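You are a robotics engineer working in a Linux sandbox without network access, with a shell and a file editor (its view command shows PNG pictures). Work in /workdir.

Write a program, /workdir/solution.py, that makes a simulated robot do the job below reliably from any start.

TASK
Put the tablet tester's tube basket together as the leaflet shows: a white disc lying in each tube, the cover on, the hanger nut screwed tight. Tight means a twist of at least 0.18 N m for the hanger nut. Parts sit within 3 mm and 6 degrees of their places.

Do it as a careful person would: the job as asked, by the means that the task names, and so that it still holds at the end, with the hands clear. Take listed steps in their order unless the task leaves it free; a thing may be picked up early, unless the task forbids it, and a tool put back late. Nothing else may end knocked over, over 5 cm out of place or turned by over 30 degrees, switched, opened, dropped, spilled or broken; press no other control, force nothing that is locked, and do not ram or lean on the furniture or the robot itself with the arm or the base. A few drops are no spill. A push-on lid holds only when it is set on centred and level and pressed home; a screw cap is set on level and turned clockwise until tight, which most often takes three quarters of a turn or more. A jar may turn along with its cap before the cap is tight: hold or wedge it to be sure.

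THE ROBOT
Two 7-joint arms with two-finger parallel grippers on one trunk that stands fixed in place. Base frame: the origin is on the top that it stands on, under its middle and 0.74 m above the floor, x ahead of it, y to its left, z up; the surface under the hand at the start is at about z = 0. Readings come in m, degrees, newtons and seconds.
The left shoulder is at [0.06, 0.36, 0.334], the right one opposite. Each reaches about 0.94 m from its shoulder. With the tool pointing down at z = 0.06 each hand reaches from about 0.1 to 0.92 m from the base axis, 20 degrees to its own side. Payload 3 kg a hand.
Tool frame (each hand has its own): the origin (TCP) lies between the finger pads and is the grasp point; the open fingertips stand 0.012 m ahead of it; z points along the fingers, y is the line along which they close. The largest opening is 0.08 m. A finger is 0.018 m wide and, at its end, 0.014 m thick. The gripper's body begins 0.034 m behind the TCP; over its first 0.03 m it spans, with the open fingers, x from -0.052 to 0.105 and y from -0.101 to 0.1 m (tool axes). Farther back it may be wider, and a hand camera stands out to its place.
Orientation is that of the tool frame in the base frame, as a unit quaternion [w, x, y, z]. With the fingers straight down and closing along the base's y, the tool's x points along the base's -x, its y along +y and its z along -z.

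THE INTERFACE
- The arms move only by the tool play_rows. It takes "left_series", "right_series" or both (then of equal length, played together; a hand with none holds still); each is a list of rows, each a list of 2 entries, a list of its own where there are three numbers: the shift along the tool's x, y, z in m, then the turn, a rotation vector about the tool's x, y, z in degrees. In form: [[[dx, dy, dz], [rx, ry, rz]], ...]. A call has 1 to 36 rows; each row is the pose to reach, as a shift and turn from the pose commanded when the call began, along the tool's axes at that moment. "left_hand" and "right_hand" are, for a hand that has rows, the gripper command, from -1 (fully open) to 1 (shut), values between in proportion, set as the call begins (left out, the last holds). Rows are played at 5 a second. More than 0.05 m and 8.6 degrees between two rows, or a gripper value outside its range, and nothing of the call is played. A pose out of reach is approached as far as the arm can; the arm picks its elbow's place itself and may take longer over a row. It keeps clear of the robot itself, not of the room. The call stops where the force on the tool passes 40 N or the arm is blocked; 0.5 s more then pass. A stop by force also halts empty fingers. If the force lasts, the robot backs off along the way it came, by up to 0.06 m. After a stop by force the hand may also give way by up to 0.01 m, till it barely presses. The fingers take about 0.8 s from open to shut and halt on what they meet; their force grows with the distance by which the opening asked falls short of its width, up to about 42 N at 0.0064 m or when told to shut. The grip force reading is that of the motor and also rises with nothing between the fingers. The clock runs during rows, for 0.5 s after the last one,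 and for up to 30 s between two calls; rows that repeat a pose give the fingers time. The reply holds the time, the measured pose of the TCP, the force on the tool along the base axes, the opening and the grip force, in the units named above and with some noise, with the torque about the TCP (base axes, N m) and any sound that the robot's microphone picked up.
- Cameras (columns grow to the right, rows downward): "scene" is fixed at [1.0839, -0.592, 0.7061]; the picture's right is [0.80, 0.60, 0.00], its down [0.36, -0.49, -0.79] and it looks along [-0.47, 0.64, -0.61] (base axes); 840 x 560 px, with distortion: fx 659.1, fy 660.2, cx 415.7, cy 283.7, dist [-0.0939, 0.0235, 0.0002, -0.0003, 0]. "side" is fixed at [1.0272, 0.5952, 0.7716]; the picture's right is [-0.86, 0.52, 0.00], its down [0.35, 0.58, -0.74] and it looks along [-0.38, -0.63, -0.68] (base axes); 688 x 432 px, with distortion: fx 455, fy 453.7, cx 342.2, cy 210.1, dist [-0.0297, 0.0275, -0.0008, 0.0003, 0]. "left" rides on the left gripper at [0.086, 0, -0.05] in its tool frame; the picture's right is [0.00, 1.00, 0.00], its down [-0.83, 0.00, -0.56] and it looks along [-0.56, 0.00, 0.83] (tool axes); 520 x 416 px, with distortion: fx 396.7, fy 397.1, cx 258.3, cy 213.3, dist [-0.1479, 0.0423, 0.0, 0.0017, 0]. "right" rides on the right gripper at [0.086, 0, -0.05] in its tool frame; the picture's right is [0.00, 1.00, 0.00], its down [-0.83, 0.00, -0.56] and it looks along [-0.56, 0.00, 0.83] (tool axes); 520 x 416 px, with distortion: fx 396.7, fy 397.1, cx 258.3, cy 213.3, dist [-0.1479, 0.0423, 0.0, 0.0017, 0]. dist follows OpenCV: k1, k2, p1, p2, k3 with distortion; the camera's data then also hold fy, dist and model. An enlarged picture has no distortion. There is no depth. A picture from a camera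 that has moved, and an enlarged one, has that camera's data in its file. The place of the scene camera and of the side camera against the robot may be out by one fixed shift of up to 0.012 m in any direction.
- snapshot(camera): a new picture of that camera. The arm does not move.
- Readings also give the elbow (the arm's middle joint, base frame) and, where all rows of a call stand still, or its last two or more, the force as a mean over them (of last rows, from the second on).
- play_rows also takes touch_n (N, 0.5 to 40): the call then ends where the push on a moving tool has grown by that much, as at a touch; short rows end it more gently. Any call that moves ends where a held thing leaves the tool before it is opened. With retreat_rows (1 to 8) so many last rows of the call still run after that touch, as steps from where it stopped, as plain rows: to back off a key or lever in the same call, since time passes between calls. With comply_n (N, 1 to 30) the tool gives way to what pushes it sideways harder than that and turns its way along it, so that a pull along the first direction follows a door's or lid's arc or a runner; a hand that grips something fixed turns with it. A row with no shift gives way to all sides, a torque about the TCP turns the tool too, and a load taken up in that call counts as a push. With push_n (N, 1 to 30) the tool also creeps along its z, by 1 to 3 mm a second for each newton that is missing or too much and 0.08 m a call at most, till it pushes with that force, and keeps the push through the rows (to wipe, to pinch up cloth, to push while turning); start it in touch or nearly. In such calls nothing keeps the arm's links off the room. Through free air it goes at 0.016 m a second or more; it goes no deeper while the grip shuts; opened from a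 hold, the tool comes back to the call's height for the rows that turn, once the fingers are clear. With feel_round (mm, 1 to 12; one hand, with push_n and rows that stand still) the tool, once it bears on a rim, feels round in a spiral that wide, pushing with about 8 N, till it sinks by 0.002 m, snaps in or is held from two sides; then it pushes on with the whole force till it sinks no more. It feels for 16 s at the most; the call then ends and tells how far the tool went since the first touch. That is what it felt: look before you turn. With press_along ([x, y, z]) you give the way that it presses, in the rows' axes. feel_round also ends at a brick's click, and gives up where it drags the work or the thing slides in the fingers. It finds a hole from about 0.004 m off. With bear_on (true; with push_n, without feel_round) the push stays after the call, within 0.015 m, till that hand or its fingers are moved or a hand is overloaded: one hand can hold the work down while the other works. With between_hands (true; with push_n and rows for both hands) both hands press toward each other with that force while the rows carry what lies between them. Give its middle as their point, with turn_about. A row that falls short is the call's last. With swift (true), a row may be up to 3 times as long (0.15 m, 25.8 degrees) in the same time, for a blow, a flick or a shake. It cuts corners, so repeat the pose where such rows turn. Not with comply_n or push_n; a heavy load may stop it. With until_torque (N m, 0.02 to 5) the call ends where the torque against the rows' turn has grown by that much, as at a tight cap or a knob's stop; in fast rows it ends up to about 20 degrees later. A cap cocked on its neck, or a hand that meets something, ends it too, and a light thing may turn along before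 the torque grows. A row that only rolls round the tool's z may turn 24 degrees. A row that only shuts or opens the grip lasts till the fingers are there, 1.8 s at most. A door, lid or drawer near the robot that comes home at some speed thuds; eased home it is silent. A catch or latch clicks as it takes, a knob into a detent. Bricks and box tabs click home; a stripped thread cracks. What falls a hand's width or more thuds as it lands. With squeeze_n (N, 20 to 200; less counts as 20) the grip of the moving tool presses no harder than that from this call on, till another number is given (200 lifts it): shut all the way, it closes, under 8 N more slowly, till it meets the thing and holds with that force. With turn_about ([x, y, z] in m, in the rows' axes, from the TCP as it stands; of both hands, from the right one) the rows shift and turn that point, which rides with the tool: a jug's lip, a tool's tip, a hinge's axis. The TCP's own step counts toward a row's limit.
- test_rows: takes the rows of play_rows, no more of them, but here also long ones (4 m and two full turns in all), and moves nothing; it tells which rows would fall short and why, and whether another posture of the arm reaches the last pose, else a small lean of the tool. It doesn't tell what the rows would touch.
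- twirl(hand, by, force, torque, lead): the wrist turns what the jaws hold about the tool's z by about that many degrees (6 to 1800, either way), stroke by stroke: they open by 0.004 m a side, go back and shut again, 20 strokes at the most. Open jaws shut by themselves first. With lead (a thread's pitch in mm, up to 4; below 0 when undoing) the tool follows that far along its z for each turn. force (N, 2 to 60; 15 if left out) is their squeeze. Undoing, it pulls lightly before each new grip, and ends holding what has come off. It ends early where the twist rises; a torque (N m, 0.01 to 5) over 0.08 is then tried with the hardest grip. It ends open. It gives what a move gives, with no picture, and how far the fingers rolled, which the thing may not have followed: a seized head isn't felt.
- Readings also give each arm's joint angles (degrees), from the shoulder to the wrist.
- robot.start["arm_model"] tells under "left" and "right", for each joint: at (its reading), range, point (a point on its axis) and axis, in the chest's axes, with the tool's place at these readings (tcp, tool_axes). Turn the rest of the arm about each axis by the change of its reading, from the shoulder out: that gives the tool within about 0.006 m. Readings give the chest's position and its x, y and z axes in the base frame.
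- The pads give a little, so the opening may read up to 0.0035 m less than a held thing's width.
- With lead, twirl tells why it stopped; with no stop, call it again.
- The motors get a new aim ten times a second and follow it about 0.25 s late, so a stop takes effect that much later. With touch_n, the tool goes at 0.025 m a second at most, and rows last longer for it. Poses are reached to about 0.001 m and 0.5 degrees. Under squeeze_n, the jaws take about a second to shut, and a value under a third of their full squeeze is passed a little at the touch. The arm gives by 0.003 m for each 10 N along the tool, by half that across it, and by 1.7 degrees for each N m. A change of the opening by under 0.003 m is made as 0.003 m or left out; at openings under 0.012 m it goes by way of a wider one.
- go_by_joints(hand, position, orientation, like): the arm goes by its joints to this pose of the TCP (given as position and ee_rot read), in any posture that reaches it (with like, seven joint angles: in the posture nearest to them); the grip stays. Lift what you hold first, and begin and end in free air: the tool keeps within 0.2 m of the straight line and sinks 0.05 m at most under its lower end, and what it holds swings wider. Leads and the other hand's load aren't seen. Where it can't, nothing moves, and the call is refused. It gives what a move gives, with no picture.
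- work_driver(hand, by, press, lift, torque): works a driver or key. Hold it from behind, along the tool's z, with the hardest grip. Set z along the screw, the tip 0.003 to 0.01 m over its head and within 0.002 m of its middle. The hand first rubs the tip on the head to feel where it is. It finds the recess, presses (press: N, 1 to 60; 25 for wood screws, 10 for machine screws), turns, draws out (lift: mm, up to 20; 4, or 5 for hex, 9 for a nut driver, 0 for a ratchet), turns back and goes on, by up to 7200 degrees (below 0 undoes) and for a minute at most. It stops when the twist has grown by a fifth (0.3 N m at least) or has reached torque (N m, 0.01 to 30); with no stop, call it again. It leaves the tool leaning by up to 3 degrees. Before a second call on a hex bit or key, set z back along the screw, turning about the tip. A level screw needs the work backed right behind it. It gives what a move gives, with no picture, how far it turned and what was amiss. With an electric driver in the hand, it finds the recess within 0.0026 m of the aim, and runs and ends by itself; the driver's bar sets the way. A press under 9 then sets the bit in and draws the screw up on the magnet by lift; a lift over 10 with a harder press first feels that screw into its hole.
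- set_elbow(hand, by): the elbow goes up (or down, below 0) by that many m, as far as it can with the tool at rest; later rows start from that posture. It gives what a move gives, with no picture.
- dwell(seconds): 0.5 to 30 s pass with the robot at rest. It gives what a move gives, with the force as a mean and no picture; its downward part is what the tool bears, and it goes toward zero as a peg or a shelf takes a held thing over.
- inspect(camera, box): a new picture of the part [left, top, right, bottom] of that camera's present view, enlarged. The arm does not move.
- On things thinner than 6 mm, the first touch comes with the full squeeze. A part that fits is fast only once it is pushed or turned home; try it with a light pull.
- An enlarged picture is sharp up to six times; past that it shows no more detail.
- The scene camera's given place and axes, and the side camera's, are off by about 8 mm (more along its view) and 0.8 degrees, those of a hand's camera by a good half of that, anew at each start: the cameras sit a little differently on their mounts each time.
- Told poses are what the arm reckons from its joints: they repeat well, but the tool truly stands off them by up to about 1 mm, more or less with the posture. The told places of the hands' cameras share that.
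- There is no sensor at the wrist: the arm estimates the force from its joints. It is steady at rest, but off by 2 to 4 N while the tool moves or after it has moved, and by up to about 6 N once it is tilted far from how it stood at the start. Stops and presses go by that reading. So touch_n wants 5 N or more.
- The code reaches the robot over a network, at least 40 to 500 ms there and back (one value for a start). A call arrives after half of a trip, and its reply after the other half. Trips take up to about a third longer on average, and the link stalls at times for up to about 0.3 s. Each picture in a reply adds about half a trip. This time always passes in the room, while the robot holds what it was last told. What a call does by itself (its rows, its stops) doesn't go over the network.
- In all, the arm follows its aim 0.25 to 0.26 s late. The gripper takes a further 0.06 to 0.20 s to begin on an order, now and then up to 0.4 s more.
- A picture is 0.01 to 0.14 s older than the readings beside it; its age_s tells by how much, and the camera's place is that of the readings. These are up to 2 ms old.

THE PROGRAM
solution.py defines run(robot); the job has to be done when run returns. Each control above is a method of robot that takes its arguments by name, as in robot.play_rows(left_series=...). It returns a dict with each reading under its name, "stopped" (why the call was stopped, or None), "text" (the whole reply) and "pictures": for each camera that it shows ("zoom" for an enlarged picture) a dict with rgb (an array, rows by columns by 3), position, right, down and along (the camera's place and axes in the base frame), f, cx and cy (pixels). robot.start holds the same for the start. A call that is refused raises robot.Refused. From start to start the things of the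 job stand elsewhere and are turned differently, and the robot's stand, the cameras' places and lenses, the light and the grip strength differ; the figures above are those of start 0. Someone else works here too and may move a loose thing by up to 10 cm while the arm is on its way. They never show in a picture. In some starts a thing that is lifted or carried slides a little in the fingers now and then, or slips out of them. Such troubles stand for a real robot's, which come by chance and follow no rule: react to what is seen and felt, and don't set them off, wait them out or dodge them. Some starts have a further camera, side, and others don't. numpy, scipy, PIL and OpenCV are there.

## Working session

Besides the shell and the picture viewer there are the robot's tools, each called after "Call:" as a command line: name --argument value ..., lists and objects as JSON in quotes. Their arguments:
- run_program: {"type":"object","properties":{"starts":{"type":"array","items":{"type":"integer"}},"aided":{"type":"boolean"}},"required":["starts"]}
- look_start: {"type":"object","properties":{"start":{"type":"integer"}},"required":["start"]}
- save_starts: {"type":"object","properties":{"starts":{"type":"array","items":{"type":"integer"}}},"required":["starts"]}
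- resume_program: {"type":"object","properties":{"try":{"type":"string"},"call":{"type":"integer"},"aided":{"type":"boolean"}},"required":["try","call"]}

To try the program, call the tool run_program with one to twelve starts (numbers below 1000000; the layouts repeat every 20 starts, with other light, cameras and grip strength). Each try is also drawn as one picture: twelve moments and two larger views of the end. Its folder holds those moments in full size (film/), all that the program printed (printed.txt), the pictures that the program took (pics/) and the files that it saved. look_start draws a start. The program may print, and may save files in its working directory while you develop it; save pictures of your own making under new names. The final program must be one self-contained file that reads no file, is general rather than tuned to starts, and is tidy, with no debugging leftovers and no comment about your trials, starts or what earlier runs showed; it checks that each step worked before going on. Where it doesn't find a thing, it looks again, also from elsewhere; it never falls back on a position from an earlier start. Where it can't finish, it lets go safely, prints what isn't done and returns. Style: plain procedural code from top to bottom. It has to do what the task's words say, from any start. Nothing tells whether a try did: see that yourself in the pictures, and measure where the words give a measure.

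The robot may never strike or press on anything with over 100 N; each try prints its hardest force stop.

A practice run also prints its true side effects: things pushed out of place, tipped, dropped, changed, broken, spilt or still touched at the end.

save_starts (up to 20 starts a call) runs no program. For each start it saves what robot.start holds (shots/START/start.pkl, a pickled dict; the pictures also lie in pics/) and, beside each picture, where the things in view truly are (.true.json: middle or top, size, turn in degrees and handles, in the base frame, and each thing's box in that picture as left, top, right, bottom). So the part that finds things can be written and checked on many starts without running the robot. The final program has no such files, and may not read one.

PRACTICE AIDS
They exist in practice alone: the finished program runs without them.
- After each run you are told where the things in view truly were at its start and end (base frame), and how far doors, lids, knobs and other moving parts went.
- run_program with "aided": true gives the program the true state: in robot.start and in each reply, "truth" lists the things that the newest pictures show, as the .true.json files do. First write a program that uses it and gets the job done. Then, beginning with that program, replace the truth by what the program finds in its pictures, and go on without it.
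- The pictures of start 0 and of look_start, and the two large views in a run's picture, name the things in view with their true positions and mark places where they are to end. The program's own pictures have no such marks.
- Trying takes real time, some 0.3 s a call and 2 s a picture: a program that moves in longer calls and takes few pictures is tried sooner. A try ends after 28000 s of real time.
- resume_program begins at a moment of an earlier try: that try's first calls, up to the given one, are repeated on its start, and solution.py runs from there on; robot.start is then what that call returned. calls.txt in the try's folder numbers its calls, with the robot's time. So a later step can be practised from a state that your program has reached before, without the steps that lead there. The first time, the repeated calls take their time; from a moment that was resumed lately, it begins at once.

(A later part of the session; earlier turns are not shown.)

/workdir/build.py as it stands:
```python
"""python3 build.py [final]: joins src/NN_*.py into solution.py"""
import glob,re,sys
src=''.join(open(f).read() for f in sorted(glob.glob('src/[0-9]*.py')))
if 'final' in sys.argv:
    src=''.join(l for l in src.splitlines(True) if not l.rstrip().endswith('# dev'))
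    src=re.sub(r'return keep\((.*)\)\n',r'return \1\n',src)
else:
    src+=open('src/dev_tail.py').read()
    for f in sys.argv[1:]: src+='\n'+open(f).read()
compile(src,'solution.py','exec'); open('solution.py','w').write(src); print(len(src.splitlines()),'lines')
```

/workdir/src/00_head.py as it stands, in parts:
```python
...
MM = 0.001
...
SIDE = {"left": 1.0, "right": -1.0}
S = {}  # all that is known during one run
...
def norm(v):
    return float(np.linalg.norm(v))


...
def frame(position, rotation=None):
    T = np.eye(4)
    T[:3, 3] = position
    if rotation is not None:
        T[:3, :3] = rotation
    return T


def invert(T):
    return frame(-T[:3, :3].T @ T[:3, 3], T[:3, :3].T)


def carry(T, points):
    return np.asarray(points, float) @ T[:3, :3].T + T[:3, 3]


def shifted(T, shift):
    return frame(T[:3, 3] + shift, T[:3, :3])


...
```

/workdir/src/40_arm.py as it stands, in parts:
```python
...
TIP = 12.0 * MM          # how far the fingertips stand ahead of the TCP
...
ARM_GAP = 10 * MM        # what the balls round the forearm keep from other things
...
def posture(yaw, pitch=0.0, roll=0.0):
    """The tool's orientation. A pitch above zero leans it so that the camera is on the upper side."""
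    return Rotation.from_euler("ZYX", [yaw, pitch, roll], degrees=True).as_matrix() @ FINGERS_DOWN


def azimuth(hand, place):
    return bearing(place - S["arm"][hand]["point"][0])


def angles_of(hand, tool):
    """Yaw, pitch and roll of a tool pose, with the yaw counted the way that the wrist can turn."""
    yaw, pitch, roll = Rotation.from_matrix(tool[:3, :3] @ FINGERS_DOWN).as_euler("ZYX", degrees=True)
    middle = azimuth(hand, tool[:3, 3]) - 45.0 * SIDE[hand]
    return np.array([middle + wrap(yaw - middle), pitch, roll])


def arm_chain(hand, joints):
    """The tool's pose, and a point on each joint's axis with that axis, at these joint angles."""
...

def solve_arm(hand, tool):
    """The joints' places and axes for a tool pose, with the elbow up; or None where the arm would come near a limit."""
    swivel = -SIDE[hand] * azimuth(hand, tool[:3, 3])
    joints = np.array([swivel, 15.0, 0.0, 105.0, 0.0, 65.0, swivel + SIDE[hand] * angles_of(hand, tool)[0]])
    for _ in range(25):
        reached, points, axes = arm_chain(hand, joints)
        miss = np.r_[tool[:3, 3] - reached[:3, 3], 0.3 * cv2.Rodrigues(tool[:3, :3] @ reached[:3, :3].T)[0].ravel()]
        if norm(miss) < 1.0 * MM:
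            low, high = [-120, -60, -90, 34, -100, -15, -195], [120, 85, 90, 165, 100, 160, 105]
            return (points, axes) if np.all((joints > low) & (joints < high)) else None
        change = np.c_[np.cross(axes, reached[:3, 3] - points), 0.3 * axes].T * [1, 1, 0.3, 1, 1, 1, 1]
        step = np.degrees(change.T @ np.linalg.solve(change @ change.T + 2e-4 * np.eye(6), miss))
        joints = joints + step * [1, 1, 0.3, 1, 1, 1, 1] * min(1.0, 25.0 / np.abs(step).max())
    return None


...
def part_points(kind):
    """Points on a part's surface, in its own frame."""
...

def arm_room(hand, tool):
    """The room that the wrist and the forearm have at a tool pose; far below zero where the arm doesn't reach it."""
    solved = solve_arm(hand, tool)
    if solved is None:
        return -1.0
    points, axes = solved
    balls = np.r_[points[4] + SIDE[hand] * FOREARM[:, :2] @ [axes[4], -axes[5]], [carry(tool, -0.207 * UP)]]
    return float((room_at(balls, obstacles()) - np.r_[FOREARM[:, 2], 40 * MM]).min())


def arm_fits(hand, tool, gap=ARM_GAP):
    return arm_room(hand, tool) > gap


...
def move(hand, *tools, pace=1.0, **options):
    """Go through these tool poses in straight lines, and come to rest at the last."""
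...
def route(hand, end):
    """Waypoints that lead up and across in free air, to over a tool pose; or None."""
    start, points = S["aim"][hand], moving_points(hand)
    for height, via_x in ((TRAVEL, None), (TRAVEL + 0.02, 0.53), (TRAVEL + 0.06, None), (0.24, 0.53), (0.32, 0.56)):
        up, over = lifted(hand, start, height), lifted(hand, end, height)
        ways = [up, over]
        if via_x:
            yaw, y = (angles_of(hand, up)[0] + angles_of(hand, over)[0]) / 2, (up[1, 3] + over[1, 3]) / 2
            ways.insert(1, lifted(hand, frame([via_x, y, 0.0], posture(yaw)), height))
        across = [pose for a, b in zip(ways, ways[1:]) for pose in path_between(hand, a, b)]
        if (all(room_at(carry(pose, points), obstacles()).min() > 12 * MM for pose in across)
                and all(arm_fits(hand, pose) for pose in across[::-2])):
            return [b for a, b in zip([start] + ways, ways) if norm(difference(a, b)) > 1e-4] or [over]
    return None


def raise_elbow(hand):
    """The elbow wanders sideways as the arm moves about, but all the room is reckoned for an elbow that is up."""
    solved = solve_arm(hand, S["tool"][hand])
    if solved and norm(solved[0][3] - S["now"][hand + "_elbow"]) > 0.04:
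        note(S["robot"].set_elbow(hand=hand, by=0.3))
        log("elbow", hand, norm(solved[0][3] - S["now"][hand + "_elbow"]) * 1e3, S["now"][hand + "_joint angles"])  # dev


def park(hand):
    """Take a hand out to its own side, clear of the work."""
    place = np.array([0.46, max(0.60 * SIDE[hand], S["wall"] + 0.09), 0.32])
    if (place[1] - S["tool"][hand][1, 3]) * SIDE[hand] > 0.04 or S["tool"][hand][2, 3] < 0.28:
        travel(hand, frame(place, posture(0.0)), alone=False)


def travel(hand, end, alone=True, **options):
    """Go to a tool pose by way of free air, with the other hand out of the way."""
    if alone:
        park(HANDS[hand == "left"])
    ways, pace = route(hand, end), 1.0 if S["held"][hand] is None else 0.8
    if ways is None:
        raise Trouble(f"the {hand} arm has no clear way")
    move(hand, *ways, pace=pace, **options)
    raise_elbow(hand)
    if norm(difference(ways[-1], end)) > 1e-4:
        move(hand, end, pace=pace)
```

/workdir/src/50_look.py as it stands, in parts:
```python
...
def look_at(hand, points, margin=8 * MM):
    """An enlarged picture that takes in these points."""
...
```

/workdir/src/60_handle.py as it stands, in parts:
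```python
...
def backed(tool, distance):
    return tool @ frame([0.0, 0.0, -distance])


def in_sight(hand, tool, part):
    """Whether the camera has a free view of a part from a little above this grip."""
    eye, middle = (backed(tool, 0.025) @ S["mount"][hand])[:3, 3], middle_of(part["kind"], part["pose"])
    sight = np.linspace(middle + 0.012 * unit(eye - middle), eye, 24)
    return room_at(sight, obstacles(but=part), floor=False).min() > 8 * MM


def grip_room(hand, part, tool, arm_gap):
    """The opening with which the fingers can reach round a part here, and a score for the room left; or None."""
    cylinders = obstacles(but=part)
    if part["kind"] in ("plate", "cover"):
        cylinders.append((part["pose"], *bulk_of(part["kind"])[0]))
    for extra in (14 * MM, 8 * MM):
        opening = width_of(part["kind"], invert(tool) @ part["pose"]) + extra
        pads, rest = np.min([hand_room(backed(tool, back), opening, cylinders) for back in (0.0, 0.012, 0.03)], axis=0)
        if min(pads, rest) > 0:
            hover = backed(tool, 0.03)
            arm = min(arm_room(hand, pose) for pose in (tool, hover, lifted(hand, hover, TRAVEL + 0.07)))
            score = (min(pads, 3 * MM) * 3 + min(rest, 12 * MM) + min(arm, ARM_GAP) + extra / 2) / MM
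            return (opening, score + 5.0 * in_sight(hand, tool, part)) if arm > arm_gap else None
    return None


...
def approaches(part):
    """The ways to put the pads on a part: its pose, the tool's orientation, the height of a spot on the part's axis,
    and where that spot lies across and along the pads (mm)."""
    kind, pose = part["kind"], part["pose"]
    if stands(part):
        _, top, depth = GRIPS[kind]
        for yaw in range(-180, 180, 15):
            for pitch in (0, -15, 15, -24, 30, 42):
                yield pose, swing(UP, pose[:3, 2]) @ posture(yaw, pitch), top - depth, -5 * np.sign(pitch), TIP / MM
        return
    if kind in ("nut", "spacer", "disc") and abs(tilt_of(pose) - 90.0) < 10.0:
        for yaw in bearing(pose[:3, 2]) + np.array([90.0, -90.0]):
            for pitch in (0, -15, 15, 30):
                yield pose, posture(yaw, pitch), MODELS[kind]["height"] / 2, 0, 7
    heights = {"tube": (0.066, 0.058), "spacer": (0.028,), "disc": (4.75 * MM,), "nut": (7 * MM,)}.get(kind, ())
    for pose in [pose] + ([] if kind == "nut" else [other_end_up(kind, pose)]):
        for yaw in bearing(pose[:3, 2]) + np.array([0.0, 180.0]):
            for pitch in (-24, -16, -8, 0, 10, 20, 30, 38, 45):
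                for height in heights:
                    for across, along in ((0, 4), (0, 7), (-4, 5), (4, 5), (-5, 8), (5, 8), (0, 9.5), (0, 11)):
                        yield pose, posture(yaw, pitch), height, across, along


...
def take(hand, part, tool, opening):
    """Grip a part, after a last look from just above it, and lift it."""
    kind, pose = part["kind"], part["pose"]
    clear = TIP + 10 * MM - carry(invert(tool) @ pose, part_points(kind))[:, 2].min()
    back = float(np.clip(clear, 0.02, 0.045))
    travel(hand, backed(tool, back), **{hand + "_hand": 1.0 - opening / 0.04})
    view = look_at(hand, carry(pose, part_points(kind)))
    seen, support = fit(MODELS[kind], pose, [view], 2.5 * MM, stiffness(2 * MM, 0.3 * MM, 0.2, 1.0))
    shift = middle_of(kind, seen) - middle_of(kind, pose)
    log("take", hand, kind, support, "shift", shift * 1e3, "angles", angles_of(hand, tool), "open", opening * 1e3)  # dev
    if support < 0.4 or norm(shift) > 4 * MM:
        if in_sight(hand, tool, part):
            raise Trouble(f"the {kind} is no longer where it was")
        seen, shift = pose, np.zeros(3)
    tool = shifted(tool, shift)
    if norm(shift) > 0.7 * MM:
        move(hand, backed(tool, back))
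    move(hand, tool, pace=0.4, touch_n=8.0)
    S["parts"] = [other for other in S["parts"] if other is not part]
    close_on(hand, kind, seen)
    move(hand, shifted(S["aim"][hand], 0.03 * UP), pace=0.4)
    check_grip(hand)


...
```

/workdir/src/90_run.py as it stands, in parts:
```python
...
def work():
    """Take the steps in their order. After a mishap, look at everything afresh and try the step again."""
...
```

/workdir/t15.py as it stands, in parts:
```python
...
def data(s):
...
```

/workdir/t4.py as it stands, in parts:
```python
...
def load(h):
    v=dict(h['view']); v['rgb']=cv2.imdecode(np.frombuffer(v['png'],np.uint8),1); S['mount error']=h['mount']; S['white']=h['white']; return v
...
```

```bash
cd /workdir && python3 - <<'EOF'
p='src/40_arm.py'; s=open(p).read()
s=s.replace('''def solve_arm(hand, tool):
''','''def solve_arm(hand, tool, leeway=0.0):
''')
s=s.replace("np.all((joints > low) & (joints < high))","np.all((joints + leeway > low) & (joints - leeway < high))")
s=s.replace('''def arm_room(hand, tool):''','''def arm_room(hand, tool, leeway=0.0):''')
s=s.replace('''    solved = solve_arm(hand, tool)
    if solved is None:''','''    solved = solve_arm(hand, tool, leeway)
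    if solved is None:''')
s=s.replace('''def arm_fits(hand, tool, gap=ARM_GAP):
    return arm_room(hand, tool) > gap''','''def arm_fits(hand, tool, leeway=0.0):
    return arm_room(hand, tool, leeway) > ARM_GAP''')
s=s.replace("all(arm_fits(hand, pose) for pose in across[::-2])","all(arm_fits(hand, pose, 6.0) for pose in across[::-2])")
s=s.replace('solved = solve_arm(hand, S["tool"][hand])','solved = solve_arm(hand, S["tool"][hand], 20.0)')
old=s[s.index('def park(hand)'):s.index('def travel(')]
new='''def park(hand):
    """Take a hand out to its own side, clear of the work. A long way is cut in two, or the elbow would swing out."""
    place = np.array([0.46, max(0.60 * SIDE[hand], S["wall"] + 0.10), 0.32])
    way = (place[1] - S["tool"][hand][1, 3]) * SIDE[hand]
    if way > 0.25:
        travel(hand, frame(place + [0.04, -0.13 * SIDE[hand], 0.0], posture(0.0)), alone=False)
    if way > 0.04 or S["tool"][hand][2, 3] < 0.28:
        travel(hand, frame(place, posture(0.0)), alone=False)


'''
s=s.replace(old,new)
open(p,'w').write(s)
EOF
python3 build.py; python3 dry.py 91 102 82 106 86 94
```

```text
2303 lines
91 leaf=30 limit=8 q3=-40 sets=12 swivel=-15 wall=59 FAIL@15 33s nu~ noIK noIK noIK noIK nu !the right arm has no clear way [('nut', [644, -198, 22], 90, 'd', 237)]
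102 leaf=-15 limit=12 q3=-49 sets=11 swivel=-29 wall=4 ok 35s nu tu di 
82 leaf=-12 limit=12 q3=-51 sets=10 swivel=-30 wall=7 ok 36s nu tu di 
106 leaf=23 limit=8 q3=-57 sets=10 swivel=-34 wall=44 ok 43s nu~ tu di noIK noIK nu 
86 leaf=22 limit=9 q3=-54 sets=9 swivel=-31 wall=44 ok 42s nu~ tu di nu 
94 leaf=9 limit=12 q3=-35 sets=10 swivel=-21 wall=59 ok 33s nu di co 
```

```bash
cd /workdir && cat > t33.py <<'EOF'
from dv import *
np.set_printoptions(precision=0,suppress=True,linewidth=200)
st=pickle.load(open(f'v/dry91.pkl','rb')); S.clear(); S.update(st); hand='right'
def sol(hand,tool):
    swivel = -SIDE[hand] * azimuth(hand, tool[:3, 3])
    joints = np.array([swivel, 15.0, 0.0, 105.0, 0.0, 65.0, swivel + SIDE[hand] * angles_of(hand, tool)[0]])
    for i in range(25):
        reached, points, axes = arm_chain(hand, joints)
        miss = np.r_[tool[:3, 3] - reached[:3, 3], 0.3 * cv2.Rodrigues(tool[:3, :3] @ reached[:3, :3].T)[0].ravel()]
        if norm(miss) < 1.0 * MM: return i,joints
        change = np.c_[np.cross(axes, reached[:3, 3] - points), 0.3 * axes].T * [1, 1, 0.3, 1, 1, 1, 1]
        step = np.degrees(change.T @ np.linalg.solve(change @ change.T + 2e-4 * np.eye(6), miss))
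        joints = joints + step * [1, 1, 0.3, 1, 1, 1, 1] * min(1.0, 25.0 / np.abs(step).max())
    return -1,joints,norm(miss)
for yaw in (29.9,30,30.1):
  for z in (0.057,0.16):
    for pitch in (43,44.9,45,45.1):
        p=frame([.67466,-.18033,z],posture(yaw,pitch)); print(yaw,z,pitch,sol(hand,p))
EOF
python3 t33.py
```

```text
29.9 0.057 43 (5, array([ 19.,  74.,  -0.,  38.,  -8., 109., -11.]))
29.9 0.057 44.9 (-1, array([ 19.,  81.,  -1.,  27.,  -8., 116., -12.]), 0.0030228020500324593)
29.9 0.057 45 (-1, array([ 20.,  81.,  -1.,  27.,  -8., 116., -12.]), 0.003321238519518775)
29.9 0.057 45.1 (-1, array([ 20.,  81.,  -1.,  27.,  -8., 116., -12.]), 0.003619617936704648)
29.9 0.16 43 (4, array([ 19.,  64.,  -0.,  42.,  -8., 116., -12.]))
29.9 0.16 44.9 (7, array([ 19.,  72.,  -0.,  28.,  -9., 124., -13.]))
29.9 0.16 45 (-1, array([ 20.,  73.,  -1.,  27.,  -9., 125., -13.]), 0.0011807931191439185)
29.9 0.16 45.1 (-1, array([ 20.,  73.,  -1.,  27.,  -9., 125., -13.]), 0.0014670417567875112)
30 0.057 43 (5, array([ 19.,  74.,  -0.,  39.,  -8., 109., -11.]))
30 0.057 44.9 (-1, array([ 20.,  81.,  -1.,  27.,  -8., 116., -12.]), 0.0029732281851701015)
30 0.057 45 (-1, array([ 20.,  81.,  -1.,  27.,  -8., 116., -12.]), 0.0032715501429214752)
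30 0.057 45.1 (-1, array([ 20.,  81.,  -1.,  27.,  -8., 116., -12.]), 0.0035698138120897867)
30 0.16 43 (4, array([ 19.,  64.,  -0.,  42.,  -8., 116., -12.]))
30 0.16 44.9 (6, array([ 19.,  71.,  -0.,  29.,  -9., 123., -13.]))
30 0.16 45 (-1, array([ 20.,  73.,  -1.,  27.,  -9., 125., -13.]), 0.0011271269040086496)
30 0.16 45.1 (-1, array([ 20.,  73.,  -1.,  27.,  -9., 125., -13.]), 0.0014132439855506086)
30.1 0.057 43 (5, array([ 19.,  74.,  -0.,  39.,  -8., 109., -11.]))
30.1 0.057 44.9 (-1, array([ 20.,  81.,  -1.,  27.,  -8., 116., -12.]), 0.002923303718575819)
30.1 0.057 45 (-1, array([ 20.,  81.,  -1.,  27.,  -8., 116., -12.]), 0.003221510454969662)
30.1 0.057 45.1 (-1, array([ 20.,  81.,  -1.,  27.,  -8., 116., -12.]), 0.003519658019729307)
30.1 0.16 43 (4, array([ 19.,  64.,  -0.,  42.,  -8., 116., -12.]))
30.1 0.16 44.9 (6, array([ 19.,  71.,  -0.,  29.,  -9., 123., -13.]))
30.1 0.16 45 (-1, array([ 20.,  73.,  -1.,  27.,  -9., 125., -13.]), 0.0010730835302583677)
30.1 0.16 45.1 (-1, array([ 20.,  73.,  -1.,  27.,  -9., 125., -13.]), 0.001359068319811724)
```

```bash
cd /workdir && grep -H "fell short" runs/0[34]*/log.txt | cut -c1-150 | head; cat > t34.py <<'EOF'
from dv import *
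import glob
np.set_printoptions(precision=0,suppress=True,linewidth=200)
R=[]
for p in sorted(glob.glob('runs/0[34]*/data.pkl')):
    d=pickle.load(open(p,'rb')); S.clear(); S.update(d['state'])
    for v in d['views']:
        h=v['hand']; q=np.array(v['read'][h+'_joint angles']); R.append((q[3],p[5:-9],v['call'],h,v['tool'][:3,3]*1e3,angles_of(h,v['tool']),(arm_chain(h,q)[0][:3,3]-v['tool'][:3,3])*1e3))
R.sort(key=lambda r:r[0])
for r in R[:12]: print(*r)
print(np.percentile([r[0] for r in R],[0.1,1,5]), np.abs([r[-1] for r in R]).max(0))
EOF
python3 t34.py
```

```text
runs/030_start41/log.txt:1060.8 c573 v195 TROUBLE the left arm fell short on its way
runs/030_start41/log.txt:1067.8 c578 v195 TROUBLE the left arm fell short on its way
runs/031_start58/log.txt:1405.3 c760 v42 TROUBLE the left arm fell short on its way
runs/032_start58/log.txt:    raise Trouble(f"the {hand} arm {'was stopped' if stopped else 'fell short'} on its way")
runs/033_start66/log.txt:1294.7 c641 v219 TROUBLE the left arm fell short on its way
runs/033_start66/log.txt:1303.6 c647 v219 TROUBLE the left arm fell short on its way
runs/034_start41/log.txt:1063.9 c575 v-1 the left arm fell short on its way
31.4 040_start105 274 left [662. -46. 240.] [-38.  18.  -0.] [ 0.  0. -0.]
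31.4 040_start105 275 left [662. -46. 240.] [-38.  18.  -0.] [ 0.  0. -0.]
32.1 033_start65 405 left [661. -47. 241.] [-38.  18.   0.] [ 0.  0. -0.]
32.1 033_start65 406 left [661. -47. 241.] [-38.  18.   0.] [ 0.  0. -0.]
34.0 030_start59 470 left [632. -86. 239.] [-43.  18.   0.] [ 0. -0. -1.]
34.0 030_start59 471 left [632. -86. 239.] [-43.  18.   0.] [ 0. -0. -1.]
34.4 038_start95 137 right [ 666. -183.   56.] [20. 45.  0.] [ 0.  0. -1.]
35.5 035_start75 512 left [ 535. -194.  240.] [-72.  18.   0.] [0. 0. 0.]
35.5 035_start75 513 left [ 535. -194.  240.] [-72.  18.   0.] [0. 0. 0.]
35.9 030_start53 435 left [637. -85. 240.] [-22.  18.  -0.] [-0.  0. -1.]
35.9 030_start53 436 left [637. -85. 240.] [-22.  18.  -0.] [-0.  0. -1.]
35.9 038_start90 467 left [ 629. -165.  240.] [-118.   18.   -1.] [-0. -0.  0.]
[37. 53. 61.] [1. 2. 3.]
```

```bash
cd /workdir && python3 - <<'EOF'
p='src/60_handle.py'; s=open(p).read()
s=s.replace('''def in_sight(hand, tool, part):''','''def hover_over(part, tool):
    """The pose from which the fingers go straight on to a grip, with their tips still clear of the part."""
    clear = TIP + 10 * MM - carry(invert(tool) @ part["pose"], part_points(part["kind"]))[:, 2].min()
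    return backed(tool, np.clip(clear, 0.02, 0.045))


def in_sight(hand, tool, part):''')
s=s.replace("            hover = backed(tool, 0.03)\n","            hover = hover_over(part, tool)\n")
old=s[s.index('    kind, pose = part["kind"], part["pose"]\n    clear = TIP'):s.index('    view = look_at(hand, carry(pose, part_points(kind)))')]
s=s.replace(old,'''    kind, pose, hover = part["kind"], part["pose"], hover_over(part, tool)
    travel(hand, hover, **{hand + "_hand": 1.0 - opening / 0.04})
''')
s=s.replace('''    tool = shifted(tool, shift)
    if norm(shift) > 0.7 * MM:
        move(hand, backed(tool, back))
    move(hand, tool, pace=0.4, touch_n=8.0)
''','''    if norm(shift) > 0.7 * MM:
        move(hand, shifted(hover, shift))
    move(hand, shifted(tool, shift), pace=0.4, touch_n=8.0)
''')
open(p,'w').write(s)
EOF
python3 build.py; (timeout 3000 python3 dry.py real > dry_real.txt 2>&1; timeout 3000 python3 dry.py 200-240 > dry_rand.txt 2>&1) > /dev/null 2>&1 &
sleep 500; cat dry_real.txt
```

```text
2306 lines
80 leaf=-1 limit=11 q3=-52 sets=8 swivel=-16 wall=59 ok 34s tu di 
81 leaf=1 limit=10 q3=-55 sets=12 swivel=-29 wall=59 ok 56s nu~ tu~ tu tu nu 
82 leaf=-12 limit=12 q3=-51 sets=10 swivel=-30 wall=7 ok 39s nu tu di 
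83 leaf=15 limit=16 q3=-34 sets=6 swivel=-16 wall=59 ok 38s nu~ di nu 
84 leaf=16 limit=14 q3=-30 sets=14 swivel=-14 wall=59 ok 46s nu tu pl tu 
85 leaf=28 limit=13 q3=-30 sets=11 swivel=-16 wall=59 ok 28s nu 
86 leaf=22 limit=9 q3=-54 sets=9 swivel=-31 wall=44 ok 37s nu~ tu di nu 
87 leaf=28 limit=15 q3=-45 sets=12 swivel=-25 wall=59 ok 36s nu~ di di nu 
88 leaf=24 limit=15 q3=-49 sets=16 swivel=-15 wall=59 ok 34s nu di tu 
89 leaf=-2 limit=15 q3=-47 sets=10 swivel=-15 wall=59 ok 37s nu~ di di nu 
90 leaf=-6 limit=14 q3=-33 sets=5 swivel=-21 wall=59 ok 34s nu~ nu 
91 leaf=30 limit=8 q3=-43 sets=14 swivel=-26 wall=59 ok 34s nu~ noIK noIK noIK noIK nu 
92 leaf=29 limit=13 q3=-50 sets=7 swivel=-29 wall=59 ok 29s di di 
93 leaf=28 limit=10 q3=-35 sets=11 swivel=-15 wall=59 ok 39s nu tu~ tu 
94 leaf=9 limit=12 q3=-35 sets=10 swivel=-21 wall=59 ok 34s nu di co 
95 leaf=33 limit=11 q3=-56 sets=18 swivel=-16 wall=59 ok 43s nu~ nu tu di 
96 leaf=51 limit=9 q3=-49 sets=11 swivel=-23 wall=59 ok 67s di tu nu~ di nu 
97 leaf=-4 limit=15 q3=-43 sets=32 swivel=-21 wall=59 FAIL@15 179s di tu !no hand can get at the nut [('nut', [503, -182, 23], 111, 'd', 67)]
98 leaf=28 limit=9 q3=-46 sets=9 swivel=-28 wall=59 ok 42s nu~ di nu 
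99 leaf=8 limit=14 q3=-36 sets=17 swivel=-23 wall=59 ok 35s nu~ di nu 
100 leaf=-1 limit=10 q3=-44 sets=10 swivel=-13 wall=59 ok 30s tu di 
```

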